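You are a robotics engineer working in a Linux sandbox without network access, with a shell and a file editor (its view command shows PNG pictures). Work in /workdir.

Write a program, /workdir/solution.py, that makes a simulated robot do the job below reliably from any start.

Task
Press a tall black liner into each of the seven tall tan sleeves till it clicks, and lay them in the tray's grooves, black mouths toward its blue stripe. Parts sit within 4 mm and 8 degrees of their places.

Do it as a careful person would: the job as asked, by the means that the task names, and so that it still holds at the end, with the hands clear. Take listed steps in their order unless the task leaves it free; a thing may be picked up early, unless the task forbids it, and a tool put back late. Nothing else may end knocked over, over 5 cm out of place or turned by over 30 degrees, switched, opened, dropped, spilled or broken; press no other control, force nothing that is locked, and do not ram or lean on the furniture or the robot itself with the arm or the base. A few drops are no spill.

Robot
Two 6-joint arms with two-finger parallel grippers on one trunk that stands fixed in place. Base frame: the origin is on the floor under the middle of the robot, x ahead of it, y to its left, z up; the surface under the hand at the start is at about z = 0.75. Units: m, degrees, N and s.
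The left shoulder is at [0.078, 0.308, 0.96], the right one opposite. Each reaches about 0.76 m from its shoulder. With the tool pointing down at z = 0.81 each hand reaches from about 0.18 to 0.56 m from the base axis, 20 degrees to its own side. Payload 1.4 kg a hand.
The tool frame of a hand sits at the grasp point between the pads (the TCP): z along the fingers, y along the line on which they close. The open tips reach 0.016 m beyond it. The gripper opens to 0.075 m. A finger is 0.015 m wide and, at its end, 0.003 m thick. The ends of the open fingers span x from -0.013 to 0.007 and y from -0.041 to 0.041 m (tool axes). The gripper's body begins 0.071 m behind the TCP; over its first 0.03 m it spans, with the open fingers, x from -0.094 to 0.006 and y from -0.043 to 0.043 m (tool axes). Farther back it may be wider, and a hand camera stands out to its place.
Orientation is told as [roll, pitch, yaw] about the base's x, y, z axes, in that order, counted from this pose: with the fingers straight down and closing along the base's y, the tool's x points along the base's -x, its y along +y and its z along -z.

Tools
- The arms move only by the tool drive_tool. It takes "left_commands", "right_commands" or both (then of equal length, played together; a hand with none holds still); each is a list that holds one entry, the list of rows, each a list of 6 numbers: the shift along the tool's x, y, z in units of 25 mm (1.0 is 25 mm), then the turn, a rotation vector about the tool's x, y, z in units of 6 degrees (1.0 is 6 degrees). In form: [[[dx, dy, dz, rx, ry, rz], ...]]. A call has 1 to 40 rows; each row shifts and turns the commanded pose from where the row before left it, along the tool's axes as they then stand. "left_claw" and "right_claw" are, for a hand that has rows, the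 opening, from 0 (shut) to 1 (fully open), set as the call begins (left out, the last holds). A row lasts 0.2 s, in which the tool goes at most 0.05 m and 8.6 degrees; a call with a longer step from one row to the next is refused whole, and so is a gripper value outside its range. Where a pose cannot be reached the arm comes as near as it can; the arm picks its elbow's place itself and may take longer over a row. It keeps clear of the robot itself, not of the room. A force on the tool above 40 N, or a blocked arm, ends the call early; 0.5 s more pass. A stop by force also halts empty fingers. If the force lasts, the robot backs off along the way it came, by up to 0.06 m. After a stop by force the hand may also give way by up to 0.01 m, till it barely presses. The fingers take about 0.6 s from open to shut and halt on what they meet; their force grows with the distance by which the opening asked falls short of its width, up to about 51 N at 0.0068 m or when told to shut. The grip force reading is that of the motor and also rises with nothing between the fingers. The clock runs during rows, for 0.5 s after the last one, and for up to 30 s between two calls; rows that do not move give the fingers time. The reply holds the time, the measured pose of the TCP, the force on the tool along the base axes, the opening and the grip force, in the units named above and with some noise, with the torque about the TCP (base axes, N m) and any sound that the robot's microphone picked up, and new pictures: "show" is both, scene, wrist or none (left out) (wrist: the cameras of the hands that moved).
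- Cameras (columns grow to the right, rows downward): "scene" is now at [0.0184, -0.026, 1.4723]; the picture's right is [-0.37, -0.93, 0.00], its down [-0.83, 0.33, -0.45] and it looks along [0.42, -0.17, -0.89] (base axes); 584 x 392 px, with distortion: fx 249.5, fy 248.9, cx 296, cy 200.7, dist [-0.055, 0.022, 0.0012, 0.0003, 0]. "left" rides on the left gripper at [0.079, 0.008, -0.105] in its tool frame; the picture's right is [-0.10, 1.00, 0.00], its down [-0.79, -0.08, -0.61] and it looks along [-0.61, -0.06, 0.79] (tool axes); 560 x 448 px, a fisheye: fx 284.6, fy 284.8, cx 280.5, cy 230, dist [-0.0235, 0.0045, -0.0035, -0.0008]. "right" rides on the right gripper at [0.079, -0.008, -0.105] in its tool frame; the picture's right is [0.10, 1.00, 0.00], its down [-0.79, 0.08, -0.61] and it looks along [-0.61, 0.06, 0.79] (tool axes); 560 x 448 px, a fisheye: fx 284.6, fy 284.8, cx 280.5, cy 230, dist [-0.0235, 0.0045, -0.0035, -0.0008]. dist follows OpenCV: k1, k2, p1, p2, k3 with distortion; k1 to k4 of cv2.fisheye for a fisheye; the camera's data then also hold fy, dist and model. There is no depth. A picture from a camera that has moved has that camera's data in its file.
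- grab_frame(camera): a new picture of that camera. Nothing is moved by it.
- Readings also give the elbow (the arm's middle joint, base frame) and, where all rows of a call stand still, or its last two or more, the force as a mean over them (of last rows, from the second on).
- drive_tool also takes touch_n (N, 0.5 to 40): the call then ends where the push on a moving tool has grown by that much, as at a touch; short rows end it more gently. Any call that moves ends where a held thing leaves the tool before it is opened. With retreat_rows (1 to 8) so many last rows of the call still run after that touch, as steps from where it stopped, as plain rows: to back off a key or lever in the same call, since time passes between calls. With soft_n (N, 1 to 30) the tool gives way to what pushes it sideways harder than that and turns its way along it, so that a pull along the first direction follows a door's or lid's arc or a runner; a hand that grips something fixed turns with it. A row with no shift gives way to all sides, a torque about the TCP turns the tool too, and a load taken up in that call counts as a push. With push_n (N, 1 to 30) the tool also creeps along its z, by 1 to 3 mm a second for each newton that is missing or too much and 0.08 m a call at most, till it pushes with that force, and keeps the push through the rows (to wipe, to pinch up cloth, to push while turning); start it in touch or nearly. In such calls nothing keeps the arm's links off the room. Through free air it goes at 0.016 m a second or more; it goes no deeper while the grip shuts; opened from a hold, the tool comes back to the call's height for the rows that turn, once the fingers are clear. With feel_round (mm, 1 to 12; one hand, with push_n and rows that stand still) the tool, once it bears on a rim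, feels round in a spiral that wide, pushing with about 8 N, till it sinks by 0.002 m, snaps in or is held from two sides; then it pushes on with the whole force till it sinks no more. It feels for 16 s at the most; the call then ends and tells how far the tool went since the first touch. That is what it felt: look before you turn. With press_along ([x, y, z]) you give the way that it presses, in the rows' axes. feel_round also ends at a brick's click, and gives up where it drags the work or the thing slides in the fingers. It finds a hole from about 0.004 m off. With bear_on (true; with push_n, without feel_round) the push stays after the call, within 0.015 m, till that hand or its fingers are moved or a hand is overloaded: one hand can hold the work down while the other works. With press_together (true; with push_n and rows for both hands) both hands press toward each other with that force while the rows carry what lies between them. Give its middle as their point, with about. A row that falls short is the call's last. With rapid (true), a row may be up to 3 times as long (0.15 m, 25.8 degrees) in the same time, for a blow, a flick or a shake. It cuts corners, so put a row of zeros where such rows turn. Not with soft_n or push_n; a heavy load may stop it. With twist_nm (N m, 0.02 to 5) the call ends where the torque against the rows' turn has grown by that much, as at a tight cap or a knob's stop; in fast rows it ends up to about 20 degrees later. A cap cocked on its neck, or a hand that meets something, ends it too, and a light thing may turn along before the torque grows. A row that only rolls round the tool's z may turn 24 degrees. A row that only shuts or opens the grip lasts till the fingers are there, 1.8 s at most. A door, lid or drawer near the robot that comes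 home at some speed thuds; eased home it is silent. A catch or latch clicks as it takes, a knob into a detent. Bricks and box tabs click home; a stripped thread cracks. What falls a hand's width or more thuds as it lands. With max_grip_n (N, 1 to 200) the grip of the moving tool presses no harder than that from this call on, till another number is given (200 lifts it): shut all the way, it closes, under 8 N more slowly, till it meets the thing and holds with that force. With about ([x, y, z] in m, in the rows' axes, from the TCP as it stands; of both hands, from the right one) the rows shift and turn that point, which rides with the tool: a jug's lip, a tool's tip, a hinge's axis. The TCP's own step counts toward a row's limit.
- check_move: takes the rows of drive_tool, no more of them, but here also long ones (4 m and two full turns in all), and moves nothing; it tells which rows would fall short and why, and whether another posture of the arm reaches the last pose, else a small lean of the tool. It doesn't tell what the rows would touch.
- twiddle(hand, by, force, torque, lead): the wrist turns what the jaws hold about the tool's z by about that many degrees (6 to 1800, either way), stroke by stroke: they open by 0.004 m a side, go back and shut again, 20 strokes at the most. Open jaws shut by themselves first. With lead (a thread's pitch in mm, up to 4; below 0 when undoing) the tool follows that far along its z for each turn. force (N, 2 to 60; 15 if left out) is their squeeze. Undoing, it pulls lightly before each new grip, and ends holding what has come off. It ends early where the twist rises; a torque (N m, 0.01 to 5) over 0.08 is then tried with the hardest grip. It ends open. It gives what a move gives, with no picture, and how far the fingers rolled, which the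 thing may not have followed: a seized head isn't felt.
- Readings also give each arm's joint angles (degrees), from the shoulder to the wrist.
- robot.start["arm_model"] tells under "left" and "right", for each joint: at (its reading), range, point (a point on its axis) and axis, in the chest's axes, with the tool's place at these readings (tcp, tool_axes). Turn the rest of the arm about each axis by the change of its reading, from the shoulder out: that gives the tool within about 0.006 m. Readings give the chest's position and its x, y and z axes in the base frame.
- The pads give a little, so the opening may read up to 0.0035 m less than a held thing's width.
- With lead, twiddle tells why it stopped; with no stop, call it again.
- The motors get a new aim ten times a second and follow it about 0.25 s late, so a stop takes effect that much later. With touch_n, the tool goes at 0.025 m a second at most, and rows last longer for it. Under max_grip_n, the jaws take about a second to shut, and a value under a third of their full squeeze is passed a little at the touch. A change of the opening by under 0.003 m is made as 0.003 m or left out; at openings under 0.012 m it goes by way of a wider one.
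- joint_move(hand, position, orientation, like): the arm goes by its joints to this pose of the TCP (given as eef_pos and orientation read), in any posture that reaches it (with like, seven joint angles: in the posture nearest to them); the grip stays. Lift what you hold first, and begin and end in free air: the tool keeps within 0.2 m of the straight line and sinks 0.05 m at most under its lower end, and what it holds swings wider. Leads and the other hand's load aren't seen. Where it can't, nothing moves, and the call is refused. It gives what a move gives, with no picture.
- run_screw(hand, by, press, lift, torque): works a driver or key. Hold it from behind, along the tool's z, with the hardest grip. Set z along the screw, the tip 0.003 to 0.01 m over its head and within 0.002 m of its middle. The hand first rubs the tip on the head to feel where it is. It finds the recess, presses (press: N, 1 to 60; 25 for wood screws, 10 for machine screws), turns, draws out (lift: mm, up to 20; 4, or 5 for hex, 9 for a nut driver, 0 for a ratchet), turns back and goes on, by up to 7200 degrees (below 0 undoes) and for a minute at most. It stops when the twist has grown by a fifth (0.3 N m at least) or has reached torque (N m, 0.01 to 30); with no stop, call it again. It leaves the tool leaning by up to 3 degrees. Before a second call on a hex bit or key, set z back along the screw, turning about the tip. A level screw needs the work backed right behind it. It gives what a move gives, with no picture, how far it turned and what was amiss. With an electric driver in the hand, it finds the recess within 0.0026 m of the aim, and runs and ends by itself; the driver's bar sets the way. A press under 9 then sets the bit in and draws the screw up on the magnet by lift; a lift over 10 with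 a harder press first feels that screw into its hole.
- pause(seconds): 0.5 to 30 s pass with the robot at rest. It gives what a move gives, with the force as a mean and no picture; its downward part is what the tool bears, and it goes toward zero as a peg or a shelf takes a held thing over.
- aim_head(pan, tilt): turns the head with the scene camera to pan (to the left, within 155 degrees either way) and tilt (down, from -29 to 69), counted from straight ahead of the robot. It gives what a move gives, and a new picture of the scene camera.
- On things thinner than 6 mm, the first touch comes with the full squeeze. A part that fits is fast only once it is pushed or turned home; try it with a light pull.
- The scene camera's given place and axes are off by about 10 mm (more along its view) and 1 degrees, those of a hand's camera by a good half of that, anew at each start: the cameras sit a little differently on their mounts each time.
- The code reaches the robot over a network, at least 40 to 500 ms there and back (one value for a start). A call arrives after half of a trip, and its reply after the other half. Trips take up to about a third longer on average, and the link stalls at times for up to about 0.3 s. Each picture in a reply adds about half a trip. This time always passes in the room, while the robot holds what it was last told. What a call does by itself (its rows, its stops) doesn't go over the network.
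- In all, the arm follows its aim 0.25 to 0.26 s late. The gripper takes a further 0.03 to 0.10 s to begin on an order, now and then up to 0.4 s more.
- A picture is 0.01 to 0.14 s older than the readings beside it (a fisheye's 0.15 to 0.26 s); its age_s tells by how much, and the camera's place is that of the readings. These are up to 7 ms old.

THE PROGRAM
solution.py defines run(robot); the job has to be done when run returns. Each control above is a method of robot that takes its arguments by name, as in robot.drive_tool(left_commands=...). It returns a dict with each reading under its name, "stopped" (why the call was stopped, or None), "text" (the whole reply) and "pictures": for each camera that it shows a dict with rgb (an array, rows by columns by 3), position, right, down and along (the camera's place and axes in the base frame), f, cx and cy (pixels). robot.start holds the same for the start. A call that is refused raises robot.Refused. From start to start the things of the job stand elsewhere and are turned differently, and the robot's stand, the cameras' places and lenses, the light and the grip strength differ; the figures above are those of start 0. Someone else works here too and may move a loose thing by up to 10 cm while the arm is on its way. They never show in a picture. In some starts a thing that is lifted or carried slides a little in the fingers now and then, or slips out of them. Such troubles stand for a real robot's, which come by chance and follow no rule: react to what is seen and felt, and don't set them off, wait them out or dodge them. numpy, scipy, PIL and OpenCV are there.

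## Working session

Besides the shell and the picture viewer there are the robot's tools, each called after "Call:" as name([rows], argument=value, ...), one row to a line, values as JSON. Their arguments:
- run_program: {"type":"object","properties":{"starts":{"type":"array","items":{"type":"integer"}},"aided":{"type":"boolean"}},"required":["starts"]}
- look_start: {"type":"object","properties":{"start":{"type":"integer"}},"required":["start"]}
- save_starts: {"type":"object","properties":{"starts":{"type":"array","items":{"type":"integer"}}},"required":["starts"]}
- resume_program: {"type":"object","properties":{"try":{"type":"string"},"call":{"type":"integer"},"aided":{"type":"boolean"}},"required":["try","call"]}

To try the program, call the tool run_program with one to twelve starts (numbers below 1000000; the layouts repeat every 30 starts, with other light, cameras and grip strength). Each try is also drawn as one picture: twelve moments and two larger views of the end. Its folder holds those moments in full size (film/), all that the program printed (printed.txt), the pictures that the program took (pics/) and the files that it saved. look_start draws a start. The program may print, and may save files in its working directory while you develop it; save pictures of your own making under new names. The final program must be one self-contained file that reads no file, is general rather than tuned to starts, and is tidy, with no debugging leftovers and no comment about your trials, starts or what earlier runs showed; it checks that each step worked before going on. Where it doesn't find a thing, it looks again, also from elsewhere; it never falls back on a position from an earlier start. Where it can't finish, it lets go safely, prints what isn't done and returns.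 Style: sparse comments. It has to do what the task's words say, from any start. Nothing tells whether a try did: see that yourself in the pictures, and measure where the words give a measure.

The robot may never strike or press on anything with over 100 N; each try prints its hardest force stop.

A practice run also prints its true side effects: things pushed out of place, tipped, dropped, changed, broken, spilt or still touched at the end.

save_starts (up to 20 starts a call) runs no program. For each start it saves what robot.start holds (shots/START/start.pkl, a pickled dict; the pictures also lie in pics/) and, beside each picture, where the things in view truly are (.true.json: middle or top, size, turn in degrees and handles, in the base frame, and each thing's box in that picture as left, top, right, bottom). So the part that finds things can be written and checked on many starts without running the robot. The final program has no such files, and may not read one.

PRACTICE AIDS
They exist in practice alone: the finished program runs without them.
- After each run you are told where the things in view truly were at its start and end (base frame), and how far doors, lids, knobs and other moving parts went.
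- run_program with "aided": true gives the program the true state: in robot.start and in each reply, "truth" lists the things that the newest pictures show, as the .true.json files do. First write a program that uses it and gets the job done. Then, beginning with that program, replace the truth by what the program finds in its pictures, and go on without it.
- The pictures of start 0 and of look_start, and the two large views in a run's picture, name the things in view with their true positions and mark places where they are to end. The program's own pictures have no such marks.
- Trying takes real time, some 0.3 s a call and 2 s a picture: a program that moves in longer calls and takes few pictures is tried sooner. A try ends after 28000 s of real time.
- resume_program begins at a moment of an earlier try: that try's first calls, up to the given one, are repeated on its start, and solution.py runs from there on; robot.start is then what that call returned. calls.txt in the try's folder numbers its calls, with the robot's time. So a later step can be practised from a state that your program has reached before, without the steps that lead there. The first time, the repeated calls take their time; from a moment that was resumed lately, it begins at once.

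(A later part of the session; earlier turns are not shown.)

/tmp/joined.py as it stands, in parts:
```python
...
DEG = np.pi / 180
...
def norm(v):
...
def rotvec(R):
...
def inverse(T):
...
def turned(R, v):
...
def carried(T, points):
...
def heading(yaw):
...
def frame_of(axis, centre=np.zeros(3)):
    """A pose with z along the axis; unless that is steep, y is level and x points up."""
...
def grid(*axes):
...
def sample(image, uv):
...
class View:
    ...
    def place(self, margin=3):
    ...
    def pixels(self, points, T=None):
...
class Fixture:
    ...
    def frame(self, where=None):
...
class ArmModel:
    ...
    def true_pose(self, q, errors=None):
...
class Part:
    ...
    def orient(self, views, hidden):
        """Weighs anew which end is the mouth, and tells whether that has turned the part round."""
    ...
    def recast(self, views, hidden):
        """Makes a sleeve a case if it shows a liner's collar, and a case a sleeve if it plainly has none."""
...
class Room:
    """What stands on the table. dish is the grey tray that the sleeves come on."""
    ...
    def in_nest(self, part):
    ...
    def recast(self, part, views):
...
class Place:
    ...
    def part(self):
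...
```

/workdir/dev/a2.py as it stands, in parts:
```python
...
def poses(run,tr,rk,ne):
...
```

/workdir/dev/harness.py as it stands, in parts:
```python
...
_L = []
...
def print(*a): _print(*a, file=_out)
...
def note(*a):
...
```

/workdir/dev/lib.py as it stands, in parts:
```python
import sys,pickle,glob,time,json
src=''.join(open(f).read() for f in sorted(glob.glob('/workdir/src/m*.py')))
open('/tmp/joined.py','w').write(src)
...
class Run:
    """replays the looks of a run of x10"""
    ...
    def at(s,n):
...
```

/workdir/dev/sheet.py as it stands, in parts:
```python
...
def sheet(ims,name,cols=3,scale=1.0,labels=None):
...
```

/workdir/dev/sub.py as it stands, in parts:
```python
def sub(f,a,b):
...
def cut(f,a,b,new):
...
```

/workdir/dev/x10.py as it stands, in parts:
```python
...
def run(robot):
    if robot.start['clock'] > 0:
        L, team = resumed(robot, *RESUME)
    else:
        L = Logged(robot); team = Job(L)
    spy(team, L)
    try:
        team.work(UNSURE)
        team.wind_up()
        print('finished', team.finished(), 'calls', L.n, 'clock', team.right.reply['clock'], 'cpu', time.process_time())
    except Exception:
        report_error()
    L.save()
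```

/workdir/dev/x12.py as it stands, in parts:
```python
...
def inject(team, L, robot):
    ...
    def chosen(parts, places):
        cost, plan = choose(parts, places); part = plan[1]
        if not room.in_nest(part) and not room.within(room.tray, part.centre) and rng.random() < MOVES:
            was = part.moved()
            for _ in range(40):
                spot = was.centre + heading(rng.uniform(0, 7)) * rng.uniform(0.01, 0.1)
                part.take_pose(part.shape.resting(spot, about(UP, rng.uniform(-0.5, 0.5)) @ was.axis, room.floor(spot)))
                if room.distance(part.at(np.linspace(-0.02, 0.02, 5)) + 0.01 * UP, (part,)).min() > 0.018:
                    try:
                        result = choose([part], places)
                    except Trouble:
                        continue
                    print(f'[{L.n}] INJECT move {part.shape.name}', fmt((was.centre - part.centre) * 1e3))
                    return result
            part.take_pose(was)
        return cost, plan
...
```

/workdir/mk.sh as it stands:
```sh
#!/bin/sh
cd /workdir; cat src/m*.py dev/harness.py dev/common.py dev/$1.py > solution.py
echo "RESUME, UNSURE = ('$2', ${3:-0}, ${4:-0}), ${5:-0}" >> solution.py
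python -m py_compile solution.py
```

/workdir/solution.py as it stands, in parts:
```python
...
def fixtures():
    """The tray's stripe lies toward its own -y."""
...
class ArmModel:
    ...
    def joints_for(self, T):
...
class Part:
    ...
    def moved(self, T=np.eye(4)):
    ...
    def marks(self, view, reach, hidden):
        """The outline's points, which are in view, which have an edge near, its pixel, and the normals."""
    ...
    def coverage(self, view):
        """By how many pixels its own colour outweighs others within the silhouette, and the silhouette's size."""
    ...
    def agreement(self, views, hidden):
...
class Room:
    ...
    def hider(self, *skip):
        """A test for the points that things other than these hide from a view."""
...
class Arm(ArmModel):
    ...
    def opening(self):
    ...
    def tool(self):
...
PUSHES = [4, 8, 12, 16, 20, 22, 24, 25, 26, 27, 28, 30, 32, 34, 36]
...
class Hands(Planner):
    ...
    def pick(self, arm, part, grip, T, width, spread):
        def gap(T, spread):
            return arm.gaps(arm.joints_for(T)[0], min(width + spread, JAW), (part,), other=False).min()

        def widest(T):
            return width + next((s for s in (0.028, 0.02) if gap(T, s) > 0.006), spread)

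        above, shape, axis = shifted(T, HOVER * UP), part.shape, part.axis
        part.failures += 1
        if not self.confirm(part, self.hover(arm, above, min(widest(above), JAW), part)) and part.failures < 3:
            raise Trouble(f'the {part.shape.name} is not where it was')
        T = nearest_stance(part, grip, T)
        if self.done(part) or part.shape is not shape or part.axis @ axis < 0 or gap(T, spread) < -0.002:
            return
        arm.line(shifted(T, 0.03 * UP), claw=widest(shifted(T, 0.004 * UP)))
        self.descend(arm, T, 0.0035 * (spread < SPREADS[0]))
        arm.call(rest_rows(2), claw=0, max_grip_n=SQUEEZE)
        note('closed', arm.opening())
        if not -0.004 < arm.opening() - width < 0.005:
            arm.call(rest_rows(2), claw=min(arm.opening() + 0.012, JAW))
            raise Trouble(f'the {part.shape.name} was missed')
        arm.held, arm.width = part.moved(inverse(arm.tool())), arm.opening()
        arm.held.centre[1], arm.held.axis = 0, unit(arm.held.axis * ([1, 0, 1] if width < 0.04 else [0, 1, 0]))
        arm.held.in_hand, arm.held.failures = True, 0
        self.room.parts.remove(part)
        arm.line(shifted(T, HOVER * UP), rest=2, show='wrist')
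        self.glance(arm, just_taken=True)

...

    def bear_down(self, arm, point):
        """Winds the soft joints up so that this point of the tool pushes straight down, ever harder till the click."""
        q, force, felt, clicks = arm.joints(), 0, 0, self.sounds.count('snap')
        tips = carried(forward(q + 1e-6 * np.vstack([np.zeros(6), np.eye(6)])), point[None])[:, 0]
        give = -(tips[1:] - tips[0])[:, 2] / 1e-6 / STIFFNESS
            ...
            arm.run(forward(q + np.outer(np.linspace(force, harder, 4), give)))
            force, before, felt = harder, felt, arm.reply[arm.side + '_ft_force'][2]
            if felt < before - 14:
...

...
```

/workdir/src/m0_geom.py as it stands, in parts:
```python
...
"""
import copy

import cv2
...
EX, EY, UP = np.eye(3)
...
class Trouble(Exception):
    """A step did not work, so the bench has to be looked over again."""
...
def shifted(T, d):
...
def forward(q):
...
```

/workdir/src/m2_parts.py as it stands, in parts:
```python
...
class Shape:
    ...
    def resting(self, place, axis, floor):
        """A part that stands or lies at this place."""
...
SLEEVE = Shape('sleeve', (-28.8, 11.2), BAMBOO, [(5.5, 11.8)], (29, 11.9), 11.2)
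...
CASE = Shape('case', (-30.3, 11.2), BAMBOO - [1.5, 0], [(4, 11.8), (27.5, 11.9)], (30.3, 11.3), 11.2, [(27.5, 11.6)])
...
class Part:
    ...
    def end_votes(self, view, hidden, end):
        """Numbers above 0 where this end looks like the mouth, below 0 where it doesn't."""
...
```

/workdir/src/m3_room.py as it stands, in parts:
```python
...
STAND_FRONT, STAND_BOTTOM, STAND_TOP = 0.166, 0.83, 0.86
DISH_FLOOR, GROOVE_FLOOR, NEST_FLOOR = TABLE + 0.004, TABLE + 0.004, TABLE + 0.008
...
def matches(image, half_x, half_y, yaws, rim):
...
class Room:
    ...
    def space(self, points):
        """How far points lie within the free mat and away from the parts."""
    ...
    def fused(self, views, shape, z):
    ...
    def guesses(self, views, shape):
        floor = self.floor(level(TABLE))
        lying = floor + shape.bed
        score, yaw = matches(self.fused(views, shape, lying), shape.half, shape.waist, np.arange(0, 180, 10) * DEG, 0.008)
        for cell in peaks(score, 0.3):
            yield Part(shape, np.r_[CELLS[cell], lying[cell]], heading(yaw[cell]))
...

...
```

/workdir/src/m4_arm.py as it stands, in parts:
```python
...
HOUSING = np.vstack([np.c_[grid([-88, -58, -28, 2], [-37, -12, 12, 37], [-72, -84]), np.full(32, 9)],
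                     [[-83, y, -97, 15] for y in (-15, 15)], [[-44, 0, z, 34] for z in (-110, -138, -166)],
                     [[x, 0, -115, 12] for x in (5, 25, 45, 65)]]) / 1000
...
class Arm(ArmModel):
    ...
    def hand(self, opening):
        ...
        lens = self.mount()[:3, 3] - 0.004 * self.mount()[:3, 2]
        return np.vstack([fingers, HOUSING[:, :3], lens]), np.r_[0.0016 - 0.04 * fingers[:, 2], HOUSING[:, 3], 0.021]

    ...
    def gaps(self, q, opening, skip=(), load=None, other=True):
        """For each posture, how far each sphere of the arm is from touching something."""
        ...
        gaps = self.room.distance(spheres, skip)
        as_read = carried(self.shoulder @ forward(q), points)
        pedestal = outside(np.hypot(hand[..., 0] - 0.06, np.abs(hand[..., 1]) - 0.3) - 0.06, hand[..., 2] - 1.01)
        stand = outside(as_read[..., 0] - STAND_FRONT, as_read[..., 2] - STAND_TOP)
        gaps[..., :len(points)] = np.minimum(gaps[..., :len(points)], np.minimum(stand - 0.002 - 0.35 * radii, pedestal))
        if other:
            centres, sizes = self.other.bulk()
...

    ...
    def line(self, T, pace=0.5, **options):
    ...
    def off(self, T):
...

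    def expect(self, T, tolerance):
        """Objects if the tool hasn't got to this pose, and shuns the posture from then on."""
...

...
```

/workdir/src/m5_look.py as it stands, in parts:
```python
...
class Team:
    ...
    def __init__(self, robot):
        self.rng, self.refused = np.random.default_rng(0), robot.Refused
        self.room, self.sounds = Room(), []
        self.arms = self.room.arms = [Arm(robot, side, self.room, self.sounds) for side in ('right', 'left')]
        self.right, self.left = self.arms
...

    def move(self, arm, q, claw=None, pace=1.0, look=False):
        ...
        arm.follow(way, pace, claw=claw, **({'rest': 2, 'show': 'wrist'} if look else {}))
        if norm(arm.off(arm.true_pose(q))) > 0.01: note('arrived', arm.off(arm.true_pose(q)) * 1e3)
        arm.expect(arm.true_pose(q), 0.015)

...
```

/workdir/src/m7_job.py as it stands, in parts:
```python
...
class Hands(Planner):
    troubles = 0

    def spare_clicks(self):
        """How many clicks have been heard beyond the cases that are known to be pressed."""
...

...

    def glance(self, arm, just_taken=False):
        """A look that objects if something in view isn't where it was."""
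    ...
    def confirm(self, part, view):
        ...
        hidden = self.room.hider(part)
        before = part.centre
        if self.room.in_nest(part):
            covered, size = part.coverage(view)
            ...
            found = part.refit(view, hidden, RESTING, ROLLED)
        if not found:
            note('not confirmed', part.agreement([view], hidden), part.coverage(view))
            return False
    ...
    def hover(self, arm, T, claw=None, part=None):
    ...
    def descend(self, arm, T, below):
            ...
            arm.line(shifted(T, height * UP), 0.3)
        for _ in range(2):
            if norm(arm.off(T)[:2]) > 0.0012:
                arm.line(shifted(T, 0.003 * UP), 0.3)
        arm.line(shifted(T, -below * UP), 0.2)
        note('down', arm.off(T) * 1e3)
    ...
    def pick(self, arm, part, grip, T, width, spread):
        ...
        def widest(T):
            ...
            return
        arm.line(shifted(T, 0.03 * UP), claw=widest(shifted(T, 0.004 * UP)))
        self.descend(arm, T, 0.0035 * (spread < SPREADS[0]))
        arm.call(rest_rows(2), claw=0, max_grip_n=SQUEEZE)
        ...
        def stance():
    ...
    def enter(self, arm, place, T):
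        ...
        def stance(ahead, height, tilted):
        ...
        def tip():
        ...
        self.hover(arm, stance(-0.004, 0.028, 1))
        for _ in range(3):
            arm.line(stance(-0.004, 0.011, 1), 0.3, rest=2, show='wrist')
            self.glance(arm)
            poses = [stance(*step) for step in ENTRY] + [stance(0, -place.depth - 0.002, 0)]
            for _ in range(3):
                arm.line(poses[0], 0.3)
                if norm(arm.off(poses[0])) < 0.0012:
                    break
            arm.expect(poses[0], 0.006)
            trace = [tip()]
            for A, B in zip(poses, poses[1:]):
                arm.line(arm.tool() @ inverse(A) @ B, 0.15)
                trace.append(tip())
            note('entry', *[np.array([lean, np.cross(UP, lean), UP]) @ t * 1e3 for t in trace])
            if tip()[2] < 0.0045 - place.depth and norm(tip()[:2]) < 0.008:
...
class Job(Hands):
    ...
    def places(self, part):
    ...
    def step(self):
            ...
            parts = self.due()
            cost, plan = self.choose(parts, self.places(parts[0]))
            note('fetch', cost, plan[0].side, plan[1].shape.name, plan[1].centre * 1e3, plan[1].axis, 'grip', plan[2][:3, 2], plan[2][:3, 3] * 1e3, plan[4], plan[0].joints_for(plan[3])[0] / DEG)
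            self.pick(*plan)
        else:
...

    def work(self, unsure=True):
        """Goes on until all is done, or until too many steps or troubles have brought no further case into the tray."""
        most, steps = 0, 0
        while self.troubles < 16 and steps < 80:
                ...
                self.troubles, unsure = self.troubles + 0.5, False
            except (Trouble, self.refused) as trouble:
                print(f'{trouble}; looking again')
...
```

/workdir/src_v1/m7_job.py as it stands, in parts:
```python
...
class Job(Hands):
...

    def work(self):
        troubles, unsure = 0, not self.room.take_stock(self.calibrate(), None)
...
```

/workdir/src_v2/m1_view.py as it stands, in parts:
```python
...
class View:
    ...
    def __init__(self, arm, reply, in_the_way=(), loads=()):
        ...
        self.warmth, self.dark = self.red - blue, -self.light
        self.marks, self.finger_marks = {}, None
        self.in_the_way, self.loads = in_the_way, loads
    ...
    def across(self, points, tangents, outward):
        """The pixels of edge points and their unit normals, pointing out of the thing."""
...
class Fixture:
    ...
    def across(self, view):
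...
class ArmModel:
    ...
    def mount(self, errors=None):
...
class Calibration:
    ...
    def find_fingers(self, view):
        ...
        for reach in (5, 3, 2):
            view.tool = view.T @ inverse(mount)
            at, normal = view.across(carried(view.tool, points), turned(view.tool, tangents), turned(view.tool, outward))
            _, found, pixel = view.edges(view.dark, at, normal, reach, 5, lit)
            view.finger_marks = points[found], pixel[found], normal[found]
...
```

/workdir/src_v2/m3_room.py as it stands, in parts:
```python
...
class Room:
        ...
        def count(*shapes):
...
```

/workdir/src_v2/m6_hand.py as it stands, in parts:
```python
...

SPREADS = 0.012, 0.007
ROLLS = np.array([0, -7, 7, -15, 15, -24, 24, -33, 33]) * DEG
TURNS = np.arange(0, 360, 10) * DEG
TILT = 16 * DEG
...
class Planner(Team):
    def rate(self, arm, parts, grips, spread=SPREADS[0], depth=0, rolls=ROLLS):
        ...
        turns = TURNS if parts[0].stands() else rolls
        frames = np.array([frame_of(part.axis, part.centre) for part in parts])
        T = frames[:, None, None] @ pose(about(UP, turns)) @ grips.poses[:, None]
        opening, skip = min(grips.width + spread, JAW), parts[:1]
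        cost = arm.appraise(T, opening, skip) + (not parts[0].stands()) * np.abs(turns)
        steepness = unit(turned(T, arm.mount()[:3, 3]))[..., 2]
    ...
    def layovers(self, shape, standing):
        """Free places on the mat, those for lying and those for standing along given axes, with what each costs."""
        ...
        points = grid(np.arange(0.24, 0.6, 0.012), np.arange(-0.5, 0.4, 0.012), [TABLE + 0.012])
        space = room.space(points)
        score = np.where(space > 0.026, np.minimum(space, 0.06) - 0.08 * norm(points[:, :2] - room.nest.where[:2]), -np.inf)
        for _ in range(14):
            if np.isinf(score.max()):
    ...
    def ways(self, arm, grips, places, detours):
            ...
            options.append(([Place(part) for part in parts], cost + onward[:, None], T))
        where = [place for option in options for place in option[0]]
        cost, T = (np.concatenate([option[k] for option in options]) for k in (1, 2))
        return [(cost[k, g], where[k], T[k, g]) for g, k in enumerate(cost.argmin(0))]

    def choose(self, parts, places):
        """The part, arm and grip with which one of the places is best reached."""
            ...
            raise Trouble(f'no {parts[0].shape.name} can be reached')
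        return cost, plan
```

View /workdir/runs/032_start2015/film.png

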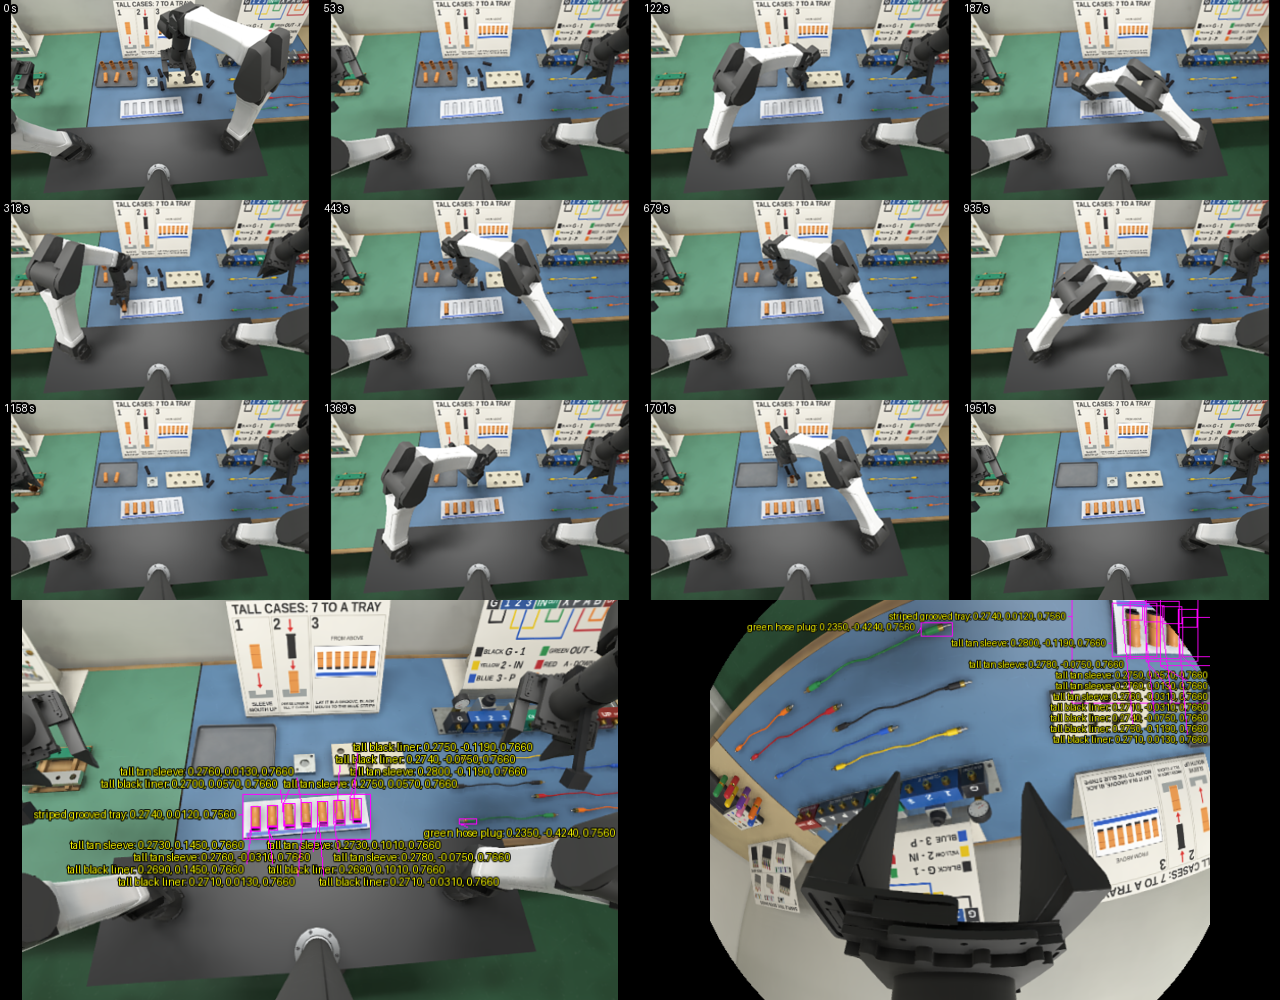

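```bash
cd /workdir/dev; cat > q9.py <<'E'
from lib import *
R=Run('032_start2015'); ims=[]
best=[]
for n in sorted(R.looks)[:400]:
    side,d=R.looks[n]
    r=R.log[n][2]; p=np.array(r['pictures'][side]['position']); w=d['where'][0]
    best.append((norm(p[:2]-w[:2])+0.5*abs(p[2]-.9),n))
for _,n in sorted(best)[:1]+sorted(b for b in best if b[1]<200)[:2]:
    team,arm,v=R.at(n); T=team.room.tray.frame()
    for z in (0,):
        xy=np.moveaxis(np.mgrid[-.055:.055:.0002,-.17:.17:.0002],0,-1)[...,::-1]
        P=carried(T,np.dstack([xy,np.full(xy.shape[:2],z)]).reshape(-1,3)).reshape(xy.shape[:2]+(3,))
        im=sample(v.rgb,v.pixels(P)).clip(0,255).astype(np.uint8).copy()
        for y in (-.035,-.03,0,.03,.035): im[int((y+.055)/.0002),::6]=(255,0,0)
        ims.append(im)
sheet(ims,'a',1,1)
E
OMP_NUM_THREADS=1 python q9.py
```

```text
(no output)
```

View /workdir/view/a.png

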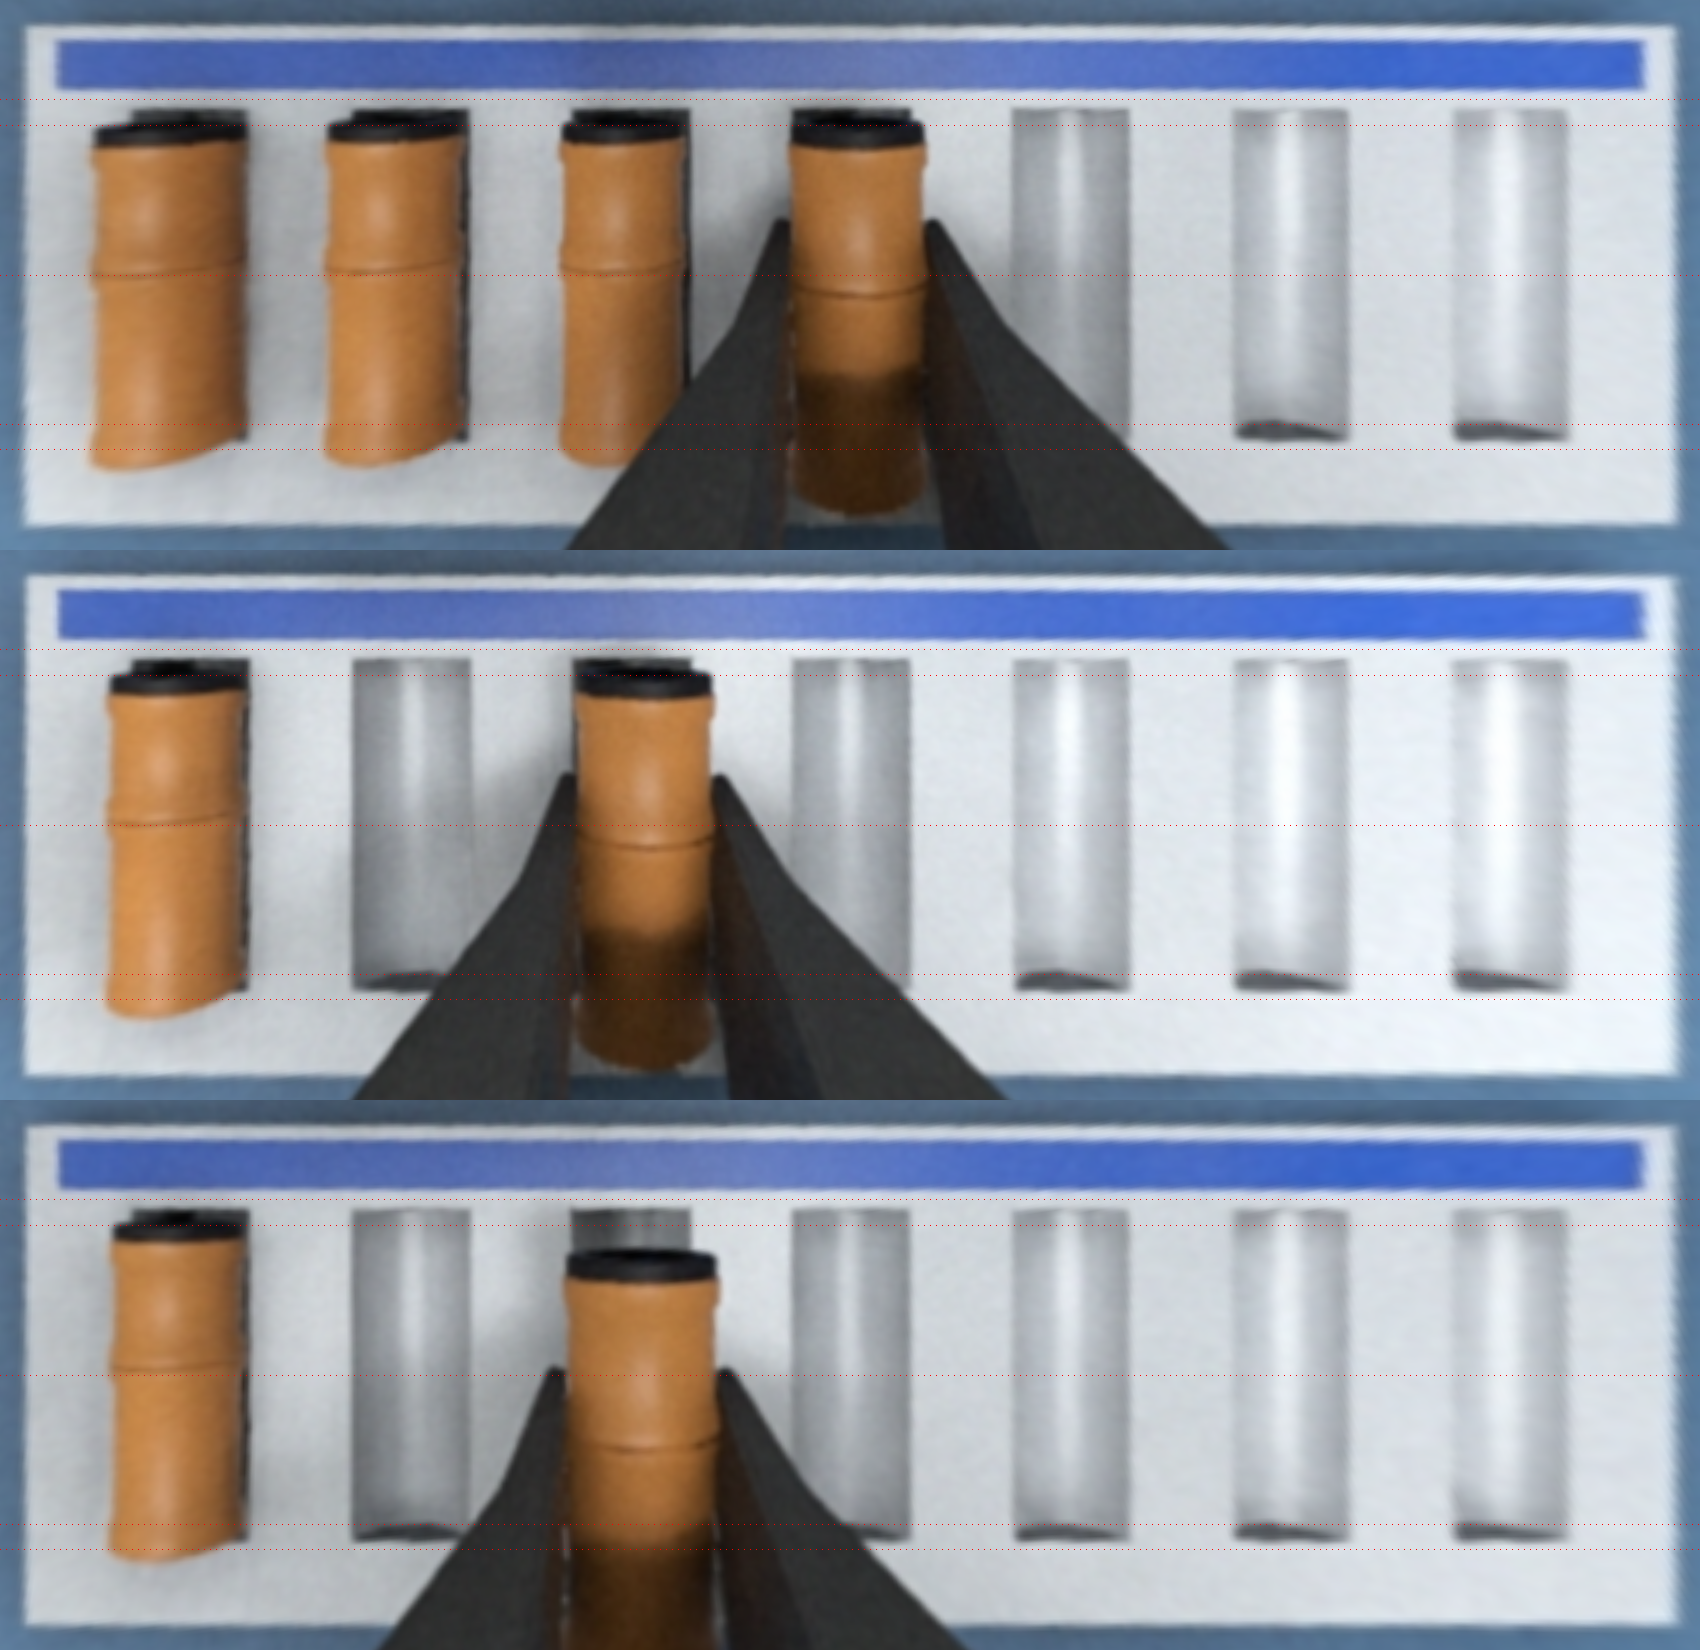

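```bash
cd /workdir; rm -rf src_v3; cp -r src src_v3; cd dev; cat sub.py; cat > _e.py <<'E'
from sub import *
import re,glob
A,K,J='m4_arm.py','m5_look.py','m7_job.py'
sub(A,'''        return np.vstack([fingers, HOUSING[:, :3], lens]), np.r_[0.0016 - 0.04 * fingers[:, 2], HOUSING[:, 3], 0.021]''',
'''        return np.vstack([lens, fingers, HOUSING[:, :3]]), np.r_[0.021, 0.0016 - 0.04 * fingers[:, 2], HOUSING[:, 3]]''')
sub(A,'''as_read = carried(self.shoulder @ forward(q), points)''','''as_read = carried(self.shoulder @ forward(q), np.vstack([self.nominal_mount[:3, 3], points[1:]]))''')
sub(A,'''    def expect(self, T, tolerance):''','''    def settle(self, T, tolerance, axes=2):
        for _ in range(2):
            if norm(self.off(T)[:axes]) > tolerance:
                self.line(T, 0.3)

    def expect(self, T, tolerance):''')
sub(K,'''        if norm(arm.off(arm.true_pose(q))) > 0.01: note('arrived', arm.off(arm.true_pose(q)) * 1e3)
''','')
sub(J,'''        for _ in range(2):
            if norm(arm.off(T)[:2]) > 0.0012:
                arm.line(shifted(T, 0.003 * UP), 0.3)
''','''        arm.settle(shifted(T, 0.003 * UP), 0.0012)
''')
sub(J,'''        arm.line(shifted(T, 0.03 * UP), claw=widest(shifted(T, 0.004 * UP)))
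''','''        over = shifted(T, 0.03 * UP)
        arm.line(over, claw=widest(shifted(T, 0.004 * UP)))
        arm.settle(over, 0.004)
        arm.expect(over, 0.009)
''')
sub(J,'''            for _ in range(3):
                arm.line(poses[0], 0.3)
                if norm(arm.off(poses[0])) < 0.0012:
                    break
''','''            arm.line(poses[0], 0.3)
            arm.settle(poses[0], 0.0012, axes=3)
''')
sub(J,'''            trace = [tip()]
''','')
sub(J,'''                trace.append(tip())
''','')
sub(J,'''        before = part.centre
        if self.room.in_nest(part):''','''        if self.room.in_nest(part):''')
cut(J,'''        if not found:
            note('not confirmed\'''','''    def check_others''','''        if found:
            self.room.recast(part, [view])
            part.orient([view], hidden)
        return found

''')
sub(J,'''        self.hover(arm, shifted(T, 0.035 * UP))
        arm.line(shifted(stance(), 0.014 * UP), 0.4, rest=2, show='wrist')
        self.glance(arm)
''','''        above = self.hover(arm, shifted(T, 0.035 * UP))
        arm.line(shifted(stance(), 0.014 * UP), 0.4, rest=2, show='wrist')
        close = self.glance(arm)
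        if place.fixture and place.fixture not in [*above.marks, *close.marks] and self.troubles < 6:
            raise Trouble('the tray is not where it was')
''')
sub(J,'CASE.bed + 0.004 - room.tray.top','CASE.bed + 0.0055 - room.tray.top')
sub(J,'''            self.descend(arm, T[cost.argmin()], 0)
''','''            with contextlib.suppress(Stopped):
                self.descend(arm, T[cost.argmin()], 0)
''')
sub('m0_geom.py','import copy\n','import contextlib\nimport copy\n')
for f in glob.glob('/workdir/src/m*.py'):
    s=open(f).read(); s=re.sub(r'\n *note\(.*','',s); open(f,'w').write(s)
E
python _e.py; grep -n "note" ../src/*.py; diff -r ../src_v3 ../src | grep -c '^[<>]'
```

```text
def sub(f,a,b):
    f='/workdir/src/'+f if '/' not in f else f
    s=open(f).read(); assert s.count(a)==1,(f,a,s.count(a)); open(f,'w').write(s.replace(a,b))
def cut(f,a,b,new):
    f='/workdir/src/'+f if '/' not in f else f
    s=open(f).read(); i=s.index(a); j=s.index(b,i) if b else len(s); open(f,'w').write(s[:i]+new+s[j:])
61
```

```bash
cd /workdir/dev; cat > _e.py <<'E'
from sub import *
A,K,H,J='m4_arm.py','m5_look.py','m6_hand.py','m7_job.py'
sub(J,'arm.expect(over, 0.009)','arm.expect(over, 0.012)')
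sub(J,'''    troubles = 0

''','')
sub(K,'''        self.room, self.sounds = Room(), []
''','''        self.room, self.sounds, self.troubles = Room(), [], 0
''')
sub(J,'def work(self, unsure=True):','def work(self):')
sub(J,'most, steps = 0, 0','most, steps, unsure = 0, 0, True')
sub(J,'''            cost, plan = self.choose(parts, self.places(parts[0]))
            self.pick(*plan)
''','''            self.pick(*self.choose(parts, self.places(parts[0])))
''')
sub(H,'return cost, plan','return plan')
E
python _e.py; cd ..; awk 'length>120{print FILENAME":"FNR": "length": "$0}' src/*.py; cat src/m*.py > /tmp/all.py; python -m pyflakes /tmp/all.py 2>&1 | head; grep -c '"""' /tmp/all.py; grep -c "def " /tmp/all.py; grep -n "#" /tmp/all.py
```

```text
src/m1_view.py:71: 129:         self.black = np.clip(2.7 - 3.7 * self.light / np.median(self.light[self.free > 0]), 0, 1) * np.clip(2.6 - 7 * tint, 0, 1)
src/m1_view.py:337: 127:         spots = carried(arm.true_pose(q[..., None, :], errors) @ arm.mount(errors), 0.12 * np.array([[-1, -1, 2], [1, -1, 2]]))
src/m1_view.py:395: 121:             at, normal = view.across(carried(view.tool, points), turned(view.tool, tangents), turned(view.tool, outward))
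src/m2_parts.py:83: 122:         ring = carried(frame_of(self.axis), ((radius or self.shape.radius) + margin) * heading(np.arange(12) * np.pi / 6))
src/m2_parts.py:212: 122:         collars = [np.mean([vote for view in views for vote in case.end_votes(view, hidden, 1)] or [0]) for case in cases]
src/m3_room.py:179: 122:         score, yaw = matches(self.fused(views, shape, lying), shape.half, shape.waist, np.arange(0, 180, 10) * DEG, 0.008)
src/m3_room.py:211: 128:         trials = [shape.resting(self.nest.where, axis, NEST_FLOOR) for shape, axis in ((SLEEVE, UP), (SLEEVE, -UP), (CASE, UP))]
src/m4_arm.py:16: 124:         rows += [(x, thick, z) for x in np.linspace(back, 7, int(np.ceil((7 - back) / 13)) + 1)] + [(back, 0, z), (7, 0, z)]
src/m4_arm.py:92: 121:         gaps[..., :len(points)] = np.minimum(gaps[..., :len(points)], np.minimum(stand - 0.002 - 0.35 * radii, pedestal))
src/m4_arm.py:115: 127:         cost[ok] += np.where(gaps.min(-1, initial=1) > 0, 0.3 * np.log1p(crowding) + 0.3 * crowding.clip(0, 50) ** 0.5, np.inf)
src/m4_arm.py:143: 124:         effort = np.r_[0, np.cumsum(np.maximum(norm(steps[:, :3, 3]) / 0.04, norm(rotvec(steps[:, :3, :3])) / (7.5 * DEG)))]
src/m5_look.py:53: 124:         view.changed = lost + [f for f, T in frames.items() if np.abs((f.frame() - T)[:3] * [0.1, 0.1, 0, 1]).max() > 0.004]
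src/m6_hand.py:37: 129:     for slant, flip, along in grid([0, 15, 30, 45, 52, 60, 70, 80, 90, 100, 110, 120, 130, 150], [-1, 1], [-0.01, 0.007, 0.016]):
src/m6_hand.py:43: 129:     ends = [pose(np.stack([np.cross(flip * UP, -EX), flip * UP, -EX], 1), [0.016 - depth, 0.0015 * flip, 0]) for flip in (-1, 1)]
src/m6_hand.py:111: 124:         score = np.where(space > 0.026, np.minimum(space, 0.06) - 0.08 * norm(points[:, :2] - room.nest.where[:2]), -np.inf)
src/m6_hand.py:122: 122:                 yield [part for part, s in zip(parts, space) if s > 0.024], np.exp((0.024 - space[space > 0.024]) / 0.012)
src/m7_job.py:143: 127:         spots = np.array([part.centre for parts, _ in self.layovers(arm.held.shape, []) for part in parts[::9]]).reshape(-1, 3)
python3.13: No module named pyflakes
100
204
31:# ---------------------------------------------------------------- geometry
106:# ---------------------------------------------------------------- arm kinematics
159:# ---------------------------------------------------------------- pictures and edge fits
293:# ---------------------------------------------------------------- the fixtures
366:# ---------------------------------------------------------------- calibration
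609:# ---------------------------------------------------------------- the parts
831:# ---------------------------------------------------------------- the room
1080:# ---------------------------------------------------------------- moving an arm
1285:# ---------------------------------------------------------------- looking around
1415:# ---------------------------------------------------------------- grips and places
1583:# ---------------------------------------------------------------- handling the parts
1807:# ---------------------------------------------------------------- the job
```

```bash
cd /workdir/dev; cat > _e.py <<'E'
from sub import *
V,P,R,A,K,H,J='m1_view.py','m2_parts.py','m3_room.py','m4_arm.py','m5_look.py','m6_hand.py','m7_job.py'
sub(V,'''        self.black = np.clip(2.7 - 3.7 * self.light / np.median(self.light[self.free > 0]), 0, 1) * np.clip(2.6 - 7 * tint, 0, 1)
''','''        shade = self.light / np.median(self.light[self.free > 0])
        self.black = np.clip(2.7 - 3.7 * shade, 0, 1) * np.clip(2.6 - 7 * tint, 0, 1)
''')
sub(V,'''        spots = carried(arm.true_pose(q[..., None, :], errors) @ arm.mount(errors), 0.12 * np.array([[-1, -1, 2], [1, -1, 2]]))
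''','''        cameras = arm.true_pose(q[..., None, :], errors) @ arm.mount(errors)
        spots = carried(cameras, 0.12 * np.array([[-1, -1, 2], [1, -1, 2]]))
''')
sub(V,'''            view.tool = view.T @ inverse(mount)
            at, normal = view.across(carried(view.tool, points), turned(view.tool, tangents), turned(view.tool, outward))
''','''            view.tool = tool = view.T @ inverse(mount)
            at, normal = view.across(carried(tool, points), turned(tool, tangents), turned(tool, outward))
''')
sub(P,'''        ring = carried(frame_of(self.axis), ((radius or self.shape.radius) + margin) * heading(np.arange(12) * np.pi / 6))
''','''        radius = (radius or self.shape.radius) + margin
        ring = carried(frame_of(self.axis), radius * heading(np.arange(12) * np.pi / 6))
''')
sub(P,'''        collars = [np.mean([vote for view in views for vote in case.end_votes(view, hidden, 1)] or [0]) for case in cases]
''','''        collars = [np.mean([vote for v in views for vote in case.end_votes(v, hidden, 1)] or [0]) for case in cases]
''')
sub(R,'''        lying = floor + shape.bed
        score, yaw = matches(self.fused(views, shape, lying), shape.half, shape.waist, np.arange(0, 180, 10) * DEG, 0.008)
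''','''        lying, yaws = floor + shape.bed, np.arange(0, 180, 10) * DEG
        score, yaw = matches(self.fused(views, shape, lying), shape.half, shape.waist, yaws, 0.008)
''')
sub(R,'''        trials = [shape.resting(self.nest.where, axis, NEST_FLOOR) for shape, axis in ((SLEEVE, UP), (SLEEVE, -UP), (CASE, UP))]
''','''        trials = [shape.resting(self.nest.where, axis, NEST_FLOOR)
                  for shape, axis in ((SLEEVE, UP), (SLEEVE, -UP), (CASE, UP))]
''')
sub(A,'''        rows += [(x, thick, z) for x in np.linspace(back, 7, int(np.ceil((7 - back) / 13)) + 1)] + [(back, 0, z), (7, 0, z)]
''','''        rows += [(x, thick, z) for x in np.linspace(back, 7, int(np.ceil((7 - back) / 13)) + 1)]
        rows += [(back, 0, z), (7, 0, z)]
''')
sub(A,'''as_read[..., 2] - STAND_TOP)
        gaps[..., :len(points)] = np.minimum(gaps[..., :len(points)], np.minimum(stand - 0.002 - 0.35 * radii, pedestal))
''','''as_read[..., 2] - STAND_TOP) - 0.002 - 0.35 * radii
        gaps[..., :len(points)] = np.minimum(gaps[..., :len(points)], np.minimum(stand, pedestal))
''')
sub(A,'''        cost[ok] += np.where(gaps.min(-1, initial=1) > 0, 0.3 * np.log1p(crowding) + 0.3 * crowding.clip(0, 50) ** 0.5, np.inf)
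''','''        crowding = 0.3 * (np.log1p(crowding) + crowding.clip(0, 50) ** 0.5)
        cost[ok] += np.where(gaps.min(-1, initial=1) > 0, crowding, np.inf)
''')
sub(A,'''        effort = np.r_[0, np.cumsum(np.maximum(norm(steps[:, :3, 3]) / 0.04, norm(rotvec(steps[:, :3, :3])) / (7.5 * DEG)))]
''','''        shifts, turns = norm(steps[:, :3, 3]), norm(rotvec(steps[:, :3, :3]))
        effort = np.r_[0, np.cumsum(np.maximum(shifts / 0.04, turns / (7.5 * DEG)))]
''')
sub(K,'''        view.changed = lost + [f for f, T in frames.items() if np.abs((f.frame() - T)[:3] * [0.1, 0.1, 0, 1]).max() > 0.004]
''','''        moved = [f for f, T in frames.items() if np.abs((f.frame() - T)[:3] * [0.1, 0.1, 0, 1]).max() > 0.004]
        view.changed = lost + moved
''')
sub(V,'self.marks, self.finger_marks = {}, None','self.marks, self.finger_marks, self.changed = {}, None, []')
sub(H,'''grid([0, 15, 30, 45, 52, 60, 70, 80, 90, 100, 110, 120, 130, 150], [-1, 1], [-0.01, 0.007, 0.016]):''','''grid(SLANTS, [-1, 1], [-0.01, 0.007, 0.016]):''')
sub(H,'''SPREADS = 0.012, 0.007
''','''SPREADS = 0.012, 0.007
SLANTS = 0, 15, 30, 45, 52, 60, 70, 80, 90, 100, 110, 120, 130, 150
''')
sub(H,'''0.0015 * flip, 0]) for flip in (-1, 1)]''','''0.0015 * flip, 0])
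            for flip in (-1, 1)]''')
sub(H,'''        space = room.space(points)
        score = np.where(space > 0.026, np.minimum(space, 0.06) - 0.08 * norm(points[:, :2] - room.nest.where[:2]), -np.inf)
''','''        space, far = room.space(points), norm(points[:, :2] - room.nest.where[:2])
        score = np.where(space > 0.026, np.minimum(space, 0.06) - 0.08 * far, -np.inf)
''')
sub(H,'''for part in parts])
            if np.any(space > 0.024):
                yield [part for part, s in zip(parts, space) if s > 0.024], np.exp((0.024 - space[space > 0.024]) / 0.012)
''','''for part in parts]) - 0.024
            if np.any(space > 0):
                yield [part for part, s in zip(parts, space) if s > 0], np.exp(-space[space > 0] / 0.012)
''')
sub(J,'''        spots = np.array([part.centre for parts, _ in self.layovers(arm.held.shape, []) for part in parts[::9]]).reshape(-1, 3)
''','''        free = [part for parts, _ in self.layovers(arm.held.shape, []) for part in parts[::9]]
        spots = np.reshape([part.centre for part in free], (-1, 3))
''')
sub(H,'''        where = [place for option in options for place in option[0]]
''','''        where = [place for option in options for place in option[0]]
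        if not where:
            raise Trouble('there is no free place for the part')
''')
sub(K,'''        self.rng, self.refused = np.random.default_rng(0), robot.Refused
''','''        self.rng, self.setbacks = np.random.default_rng(0), (Trouble, robot.Refused, np.linalg.LinAlgError)
''')
s=open('/workdir/src/'+J).read(); s=s.replace('except (Trouble, self.refused) as','except self.setbacks as'); open('/workdir/src/'+J,'w').write(s)
E
python _e.py; cd ..; awk 'length>120{print FILENAME":"FNR": "length": "$0}' src/*.py; cat src/m*.py > /tmp/all.py; python - <<'E'
import ast,re,collections
s=open('/tmp/all.py').read(); t=ast.parse(s)
words=collections.Counter(re.findall(r'[A-Za-z_]\w*',s))
for n in ast.walk(t):
    if isinstance(n,(ast.FunctionDef,ast.ClassDef)) and words[n.name]<2: print('unused def',n.name)
    if isinstance(n,ast.FunctionDef):
        st={x.id for x in ast.walk(n) if isinstance(x,ast.Name) and isinstance(x.ctx,ast.Store)}|{a.arg for a in n.args.args}
        ld={x.id for x in ast.walk(n) if isinstance(x,ast.Name) and isinstance(x.ctx,ast.Load)}
        if st-ld-{'_','self'}: print('unused local',n.name,st-ld-{'_','self'})
for n in t.body:
    if isinstance(n,ast.Assign):
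        for x in ast.walk(n.targets[0]):
            if isinstance(x,ast.Name) and words[x.id]<2: print('unused const',x.id)
at=collections.Counter((x.attr,type(x.ctx).__name__) for x in ast.walk(t) if isinstance(x,ast.Attribute))
print([a for a,c in at if c=='Store' and (a,'Load') not in at])
E
```

```text
[]
```

```bash
cd /workdir; cat > dev/notes.py <<'E'


def _wrap(cls, name):
    def deco(f):
        old = getattr(cls, name)
        setattr(cls, name, lambda *a, **k: f(old, *a, **k))
    return deco

@_wrap(Team, 'look')
def _(old, self, arm):
    view = old(self, arm)
    note('look', arm.side, {self.room.fixtures.index(f): int(m[0].sum()) for f, m in view.marks.items()}, view.slack / DEG, 'changed' * len(view.changed))
    return view

@_wrap(Hands, 'confirm')
def _(old, self, part, view):
    before, sure = part.centre, part.sureness
    found = old(self, part, view); hidden = self.room.hider(part)
    if found: note('confirmed', part.shape.name, part.agreement([view], hidden), (part.centre - before) * 1e3, float(sure), float(part.sureness))
    else: note('not confirmed', part.agreement([view], hidden), part.coverage(view))
    return found

@_wrap(Hands, 'watch')
def _(old, self, arm, view, just):
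    share = arm.held.moved(view.tool).agreement([view], self.room.hider())[1]
    try: old(self, arm, view, just)
    finally: note('held', share, arm.held.moved(view.tool).agreement([view], self.room.hider()), arm.held.centre * 1e3, arm.held.axis, float(arm.held.sureness))

@_wrap(Arm, 'expect')
def _(old, self, T, tol):
    what = {0.011: 'down', 0.012: 'over', 0.006: 'entry0', 0.015: 'arrived'}[tol]
    if what != 'arrived' or norm(self.off(T)) > 0.01: note(what, self.off(T) * 1e3)
    old(self, T, tol)

@_wrap(Arm, 'call')
def _(old, self, rows, claw=None, **k):
    old(self, rows, claw, **k)
    if 'max_grip_n' in k: note('closed', self.opening() * 1e3)

@_wrap(Planner, 'choose')
def _(old, self, parts, places):
    plan = old(self, parts, places)
    note('fetch', plan[0].side, plan[1].shape.name, plan[1].centre * 1e3, plan[1].axis, 'grip', plan[2][:3, 2], plan[2][:3, 3] * 1e3, plan[4], plan[0].joints_for(plan[3])[0] / DEG)
    return plan

def _delivering(old, self, arm, place, T):
    note('deliver', 'tray' if place.fixture is self.room.tray else 'nest' if place.depth else 'mat', place.part().centre * 1e3, place.part().axis, arm.joints_for(T)[0] / DEG)
    r = old(self, arm, place, T)
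    if place.depth: note('entered', r, (arm.held.moved(arm.tool()).at(-arm.held.shape.half) - place.part().at(place.depth - arm.held.shape.half)) * 1e3)
    return r
_wrap(Hands, 'lay')(_delivering); _wrap(Hands, 'enter')(_delivering)

@_wrap(Hands, 'bear_down')
def _(old, self, arm, point):
    n, c = _L[0].n, self.sounds.count('snap')
    old(self, arm, point)
    note('pressed', PUSHES[_L[0].n - n - 2], max(r[arm.side + '_ft_force'][2] for _, _, r in _L[0].log[n - _L[0].n:]), 'snap' * (self.sounds.count('snap') - c))
E
sed -i 's#dev/harness.py dev/common.py#dev/harness.py dev/notes.py dev/common.py#' mk.sh
sed -i 's/team.work(UNSURE)/team.work()/' dev/x10.py dev/x12.py
python - <<'E'
s=open('/workdir/dev/x12.py').read()
s=s.replace("cost, plan = choose(parts, places); part = plan[1]","plan = choose(parts, places); part = plan[1]").replace("        return cost, plan\n","        return plan\n")
open('/workdir/dev/x12.py','w').write(s)
E
./mk.sh x10 none 0 0 0; wc -l solution.py; for d in runs/02[5-9]_* runs/03*; do echo -n "$(( ${d##*start} % 30 )) "; done | tr ' ' '\n' | sort -n | uniq -c | awk '{printf "%s:%s ",$2,$1}'; df -h /workdir | tail -1
```

```text
2191 solution.py
0:3 1:2 2:1 3:2 4:1 5:2 6:4 7:2 8:2 9:2 10:1 11:1 12:3 13:1 14:2 15:1 16:2 17:2 18:1 19:2 20:2 21:3 22:1 23:4 24:1 25:3 26:1 27:2 28:2 29:1 /dev/vda        252G   13G   69G  16% /
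```

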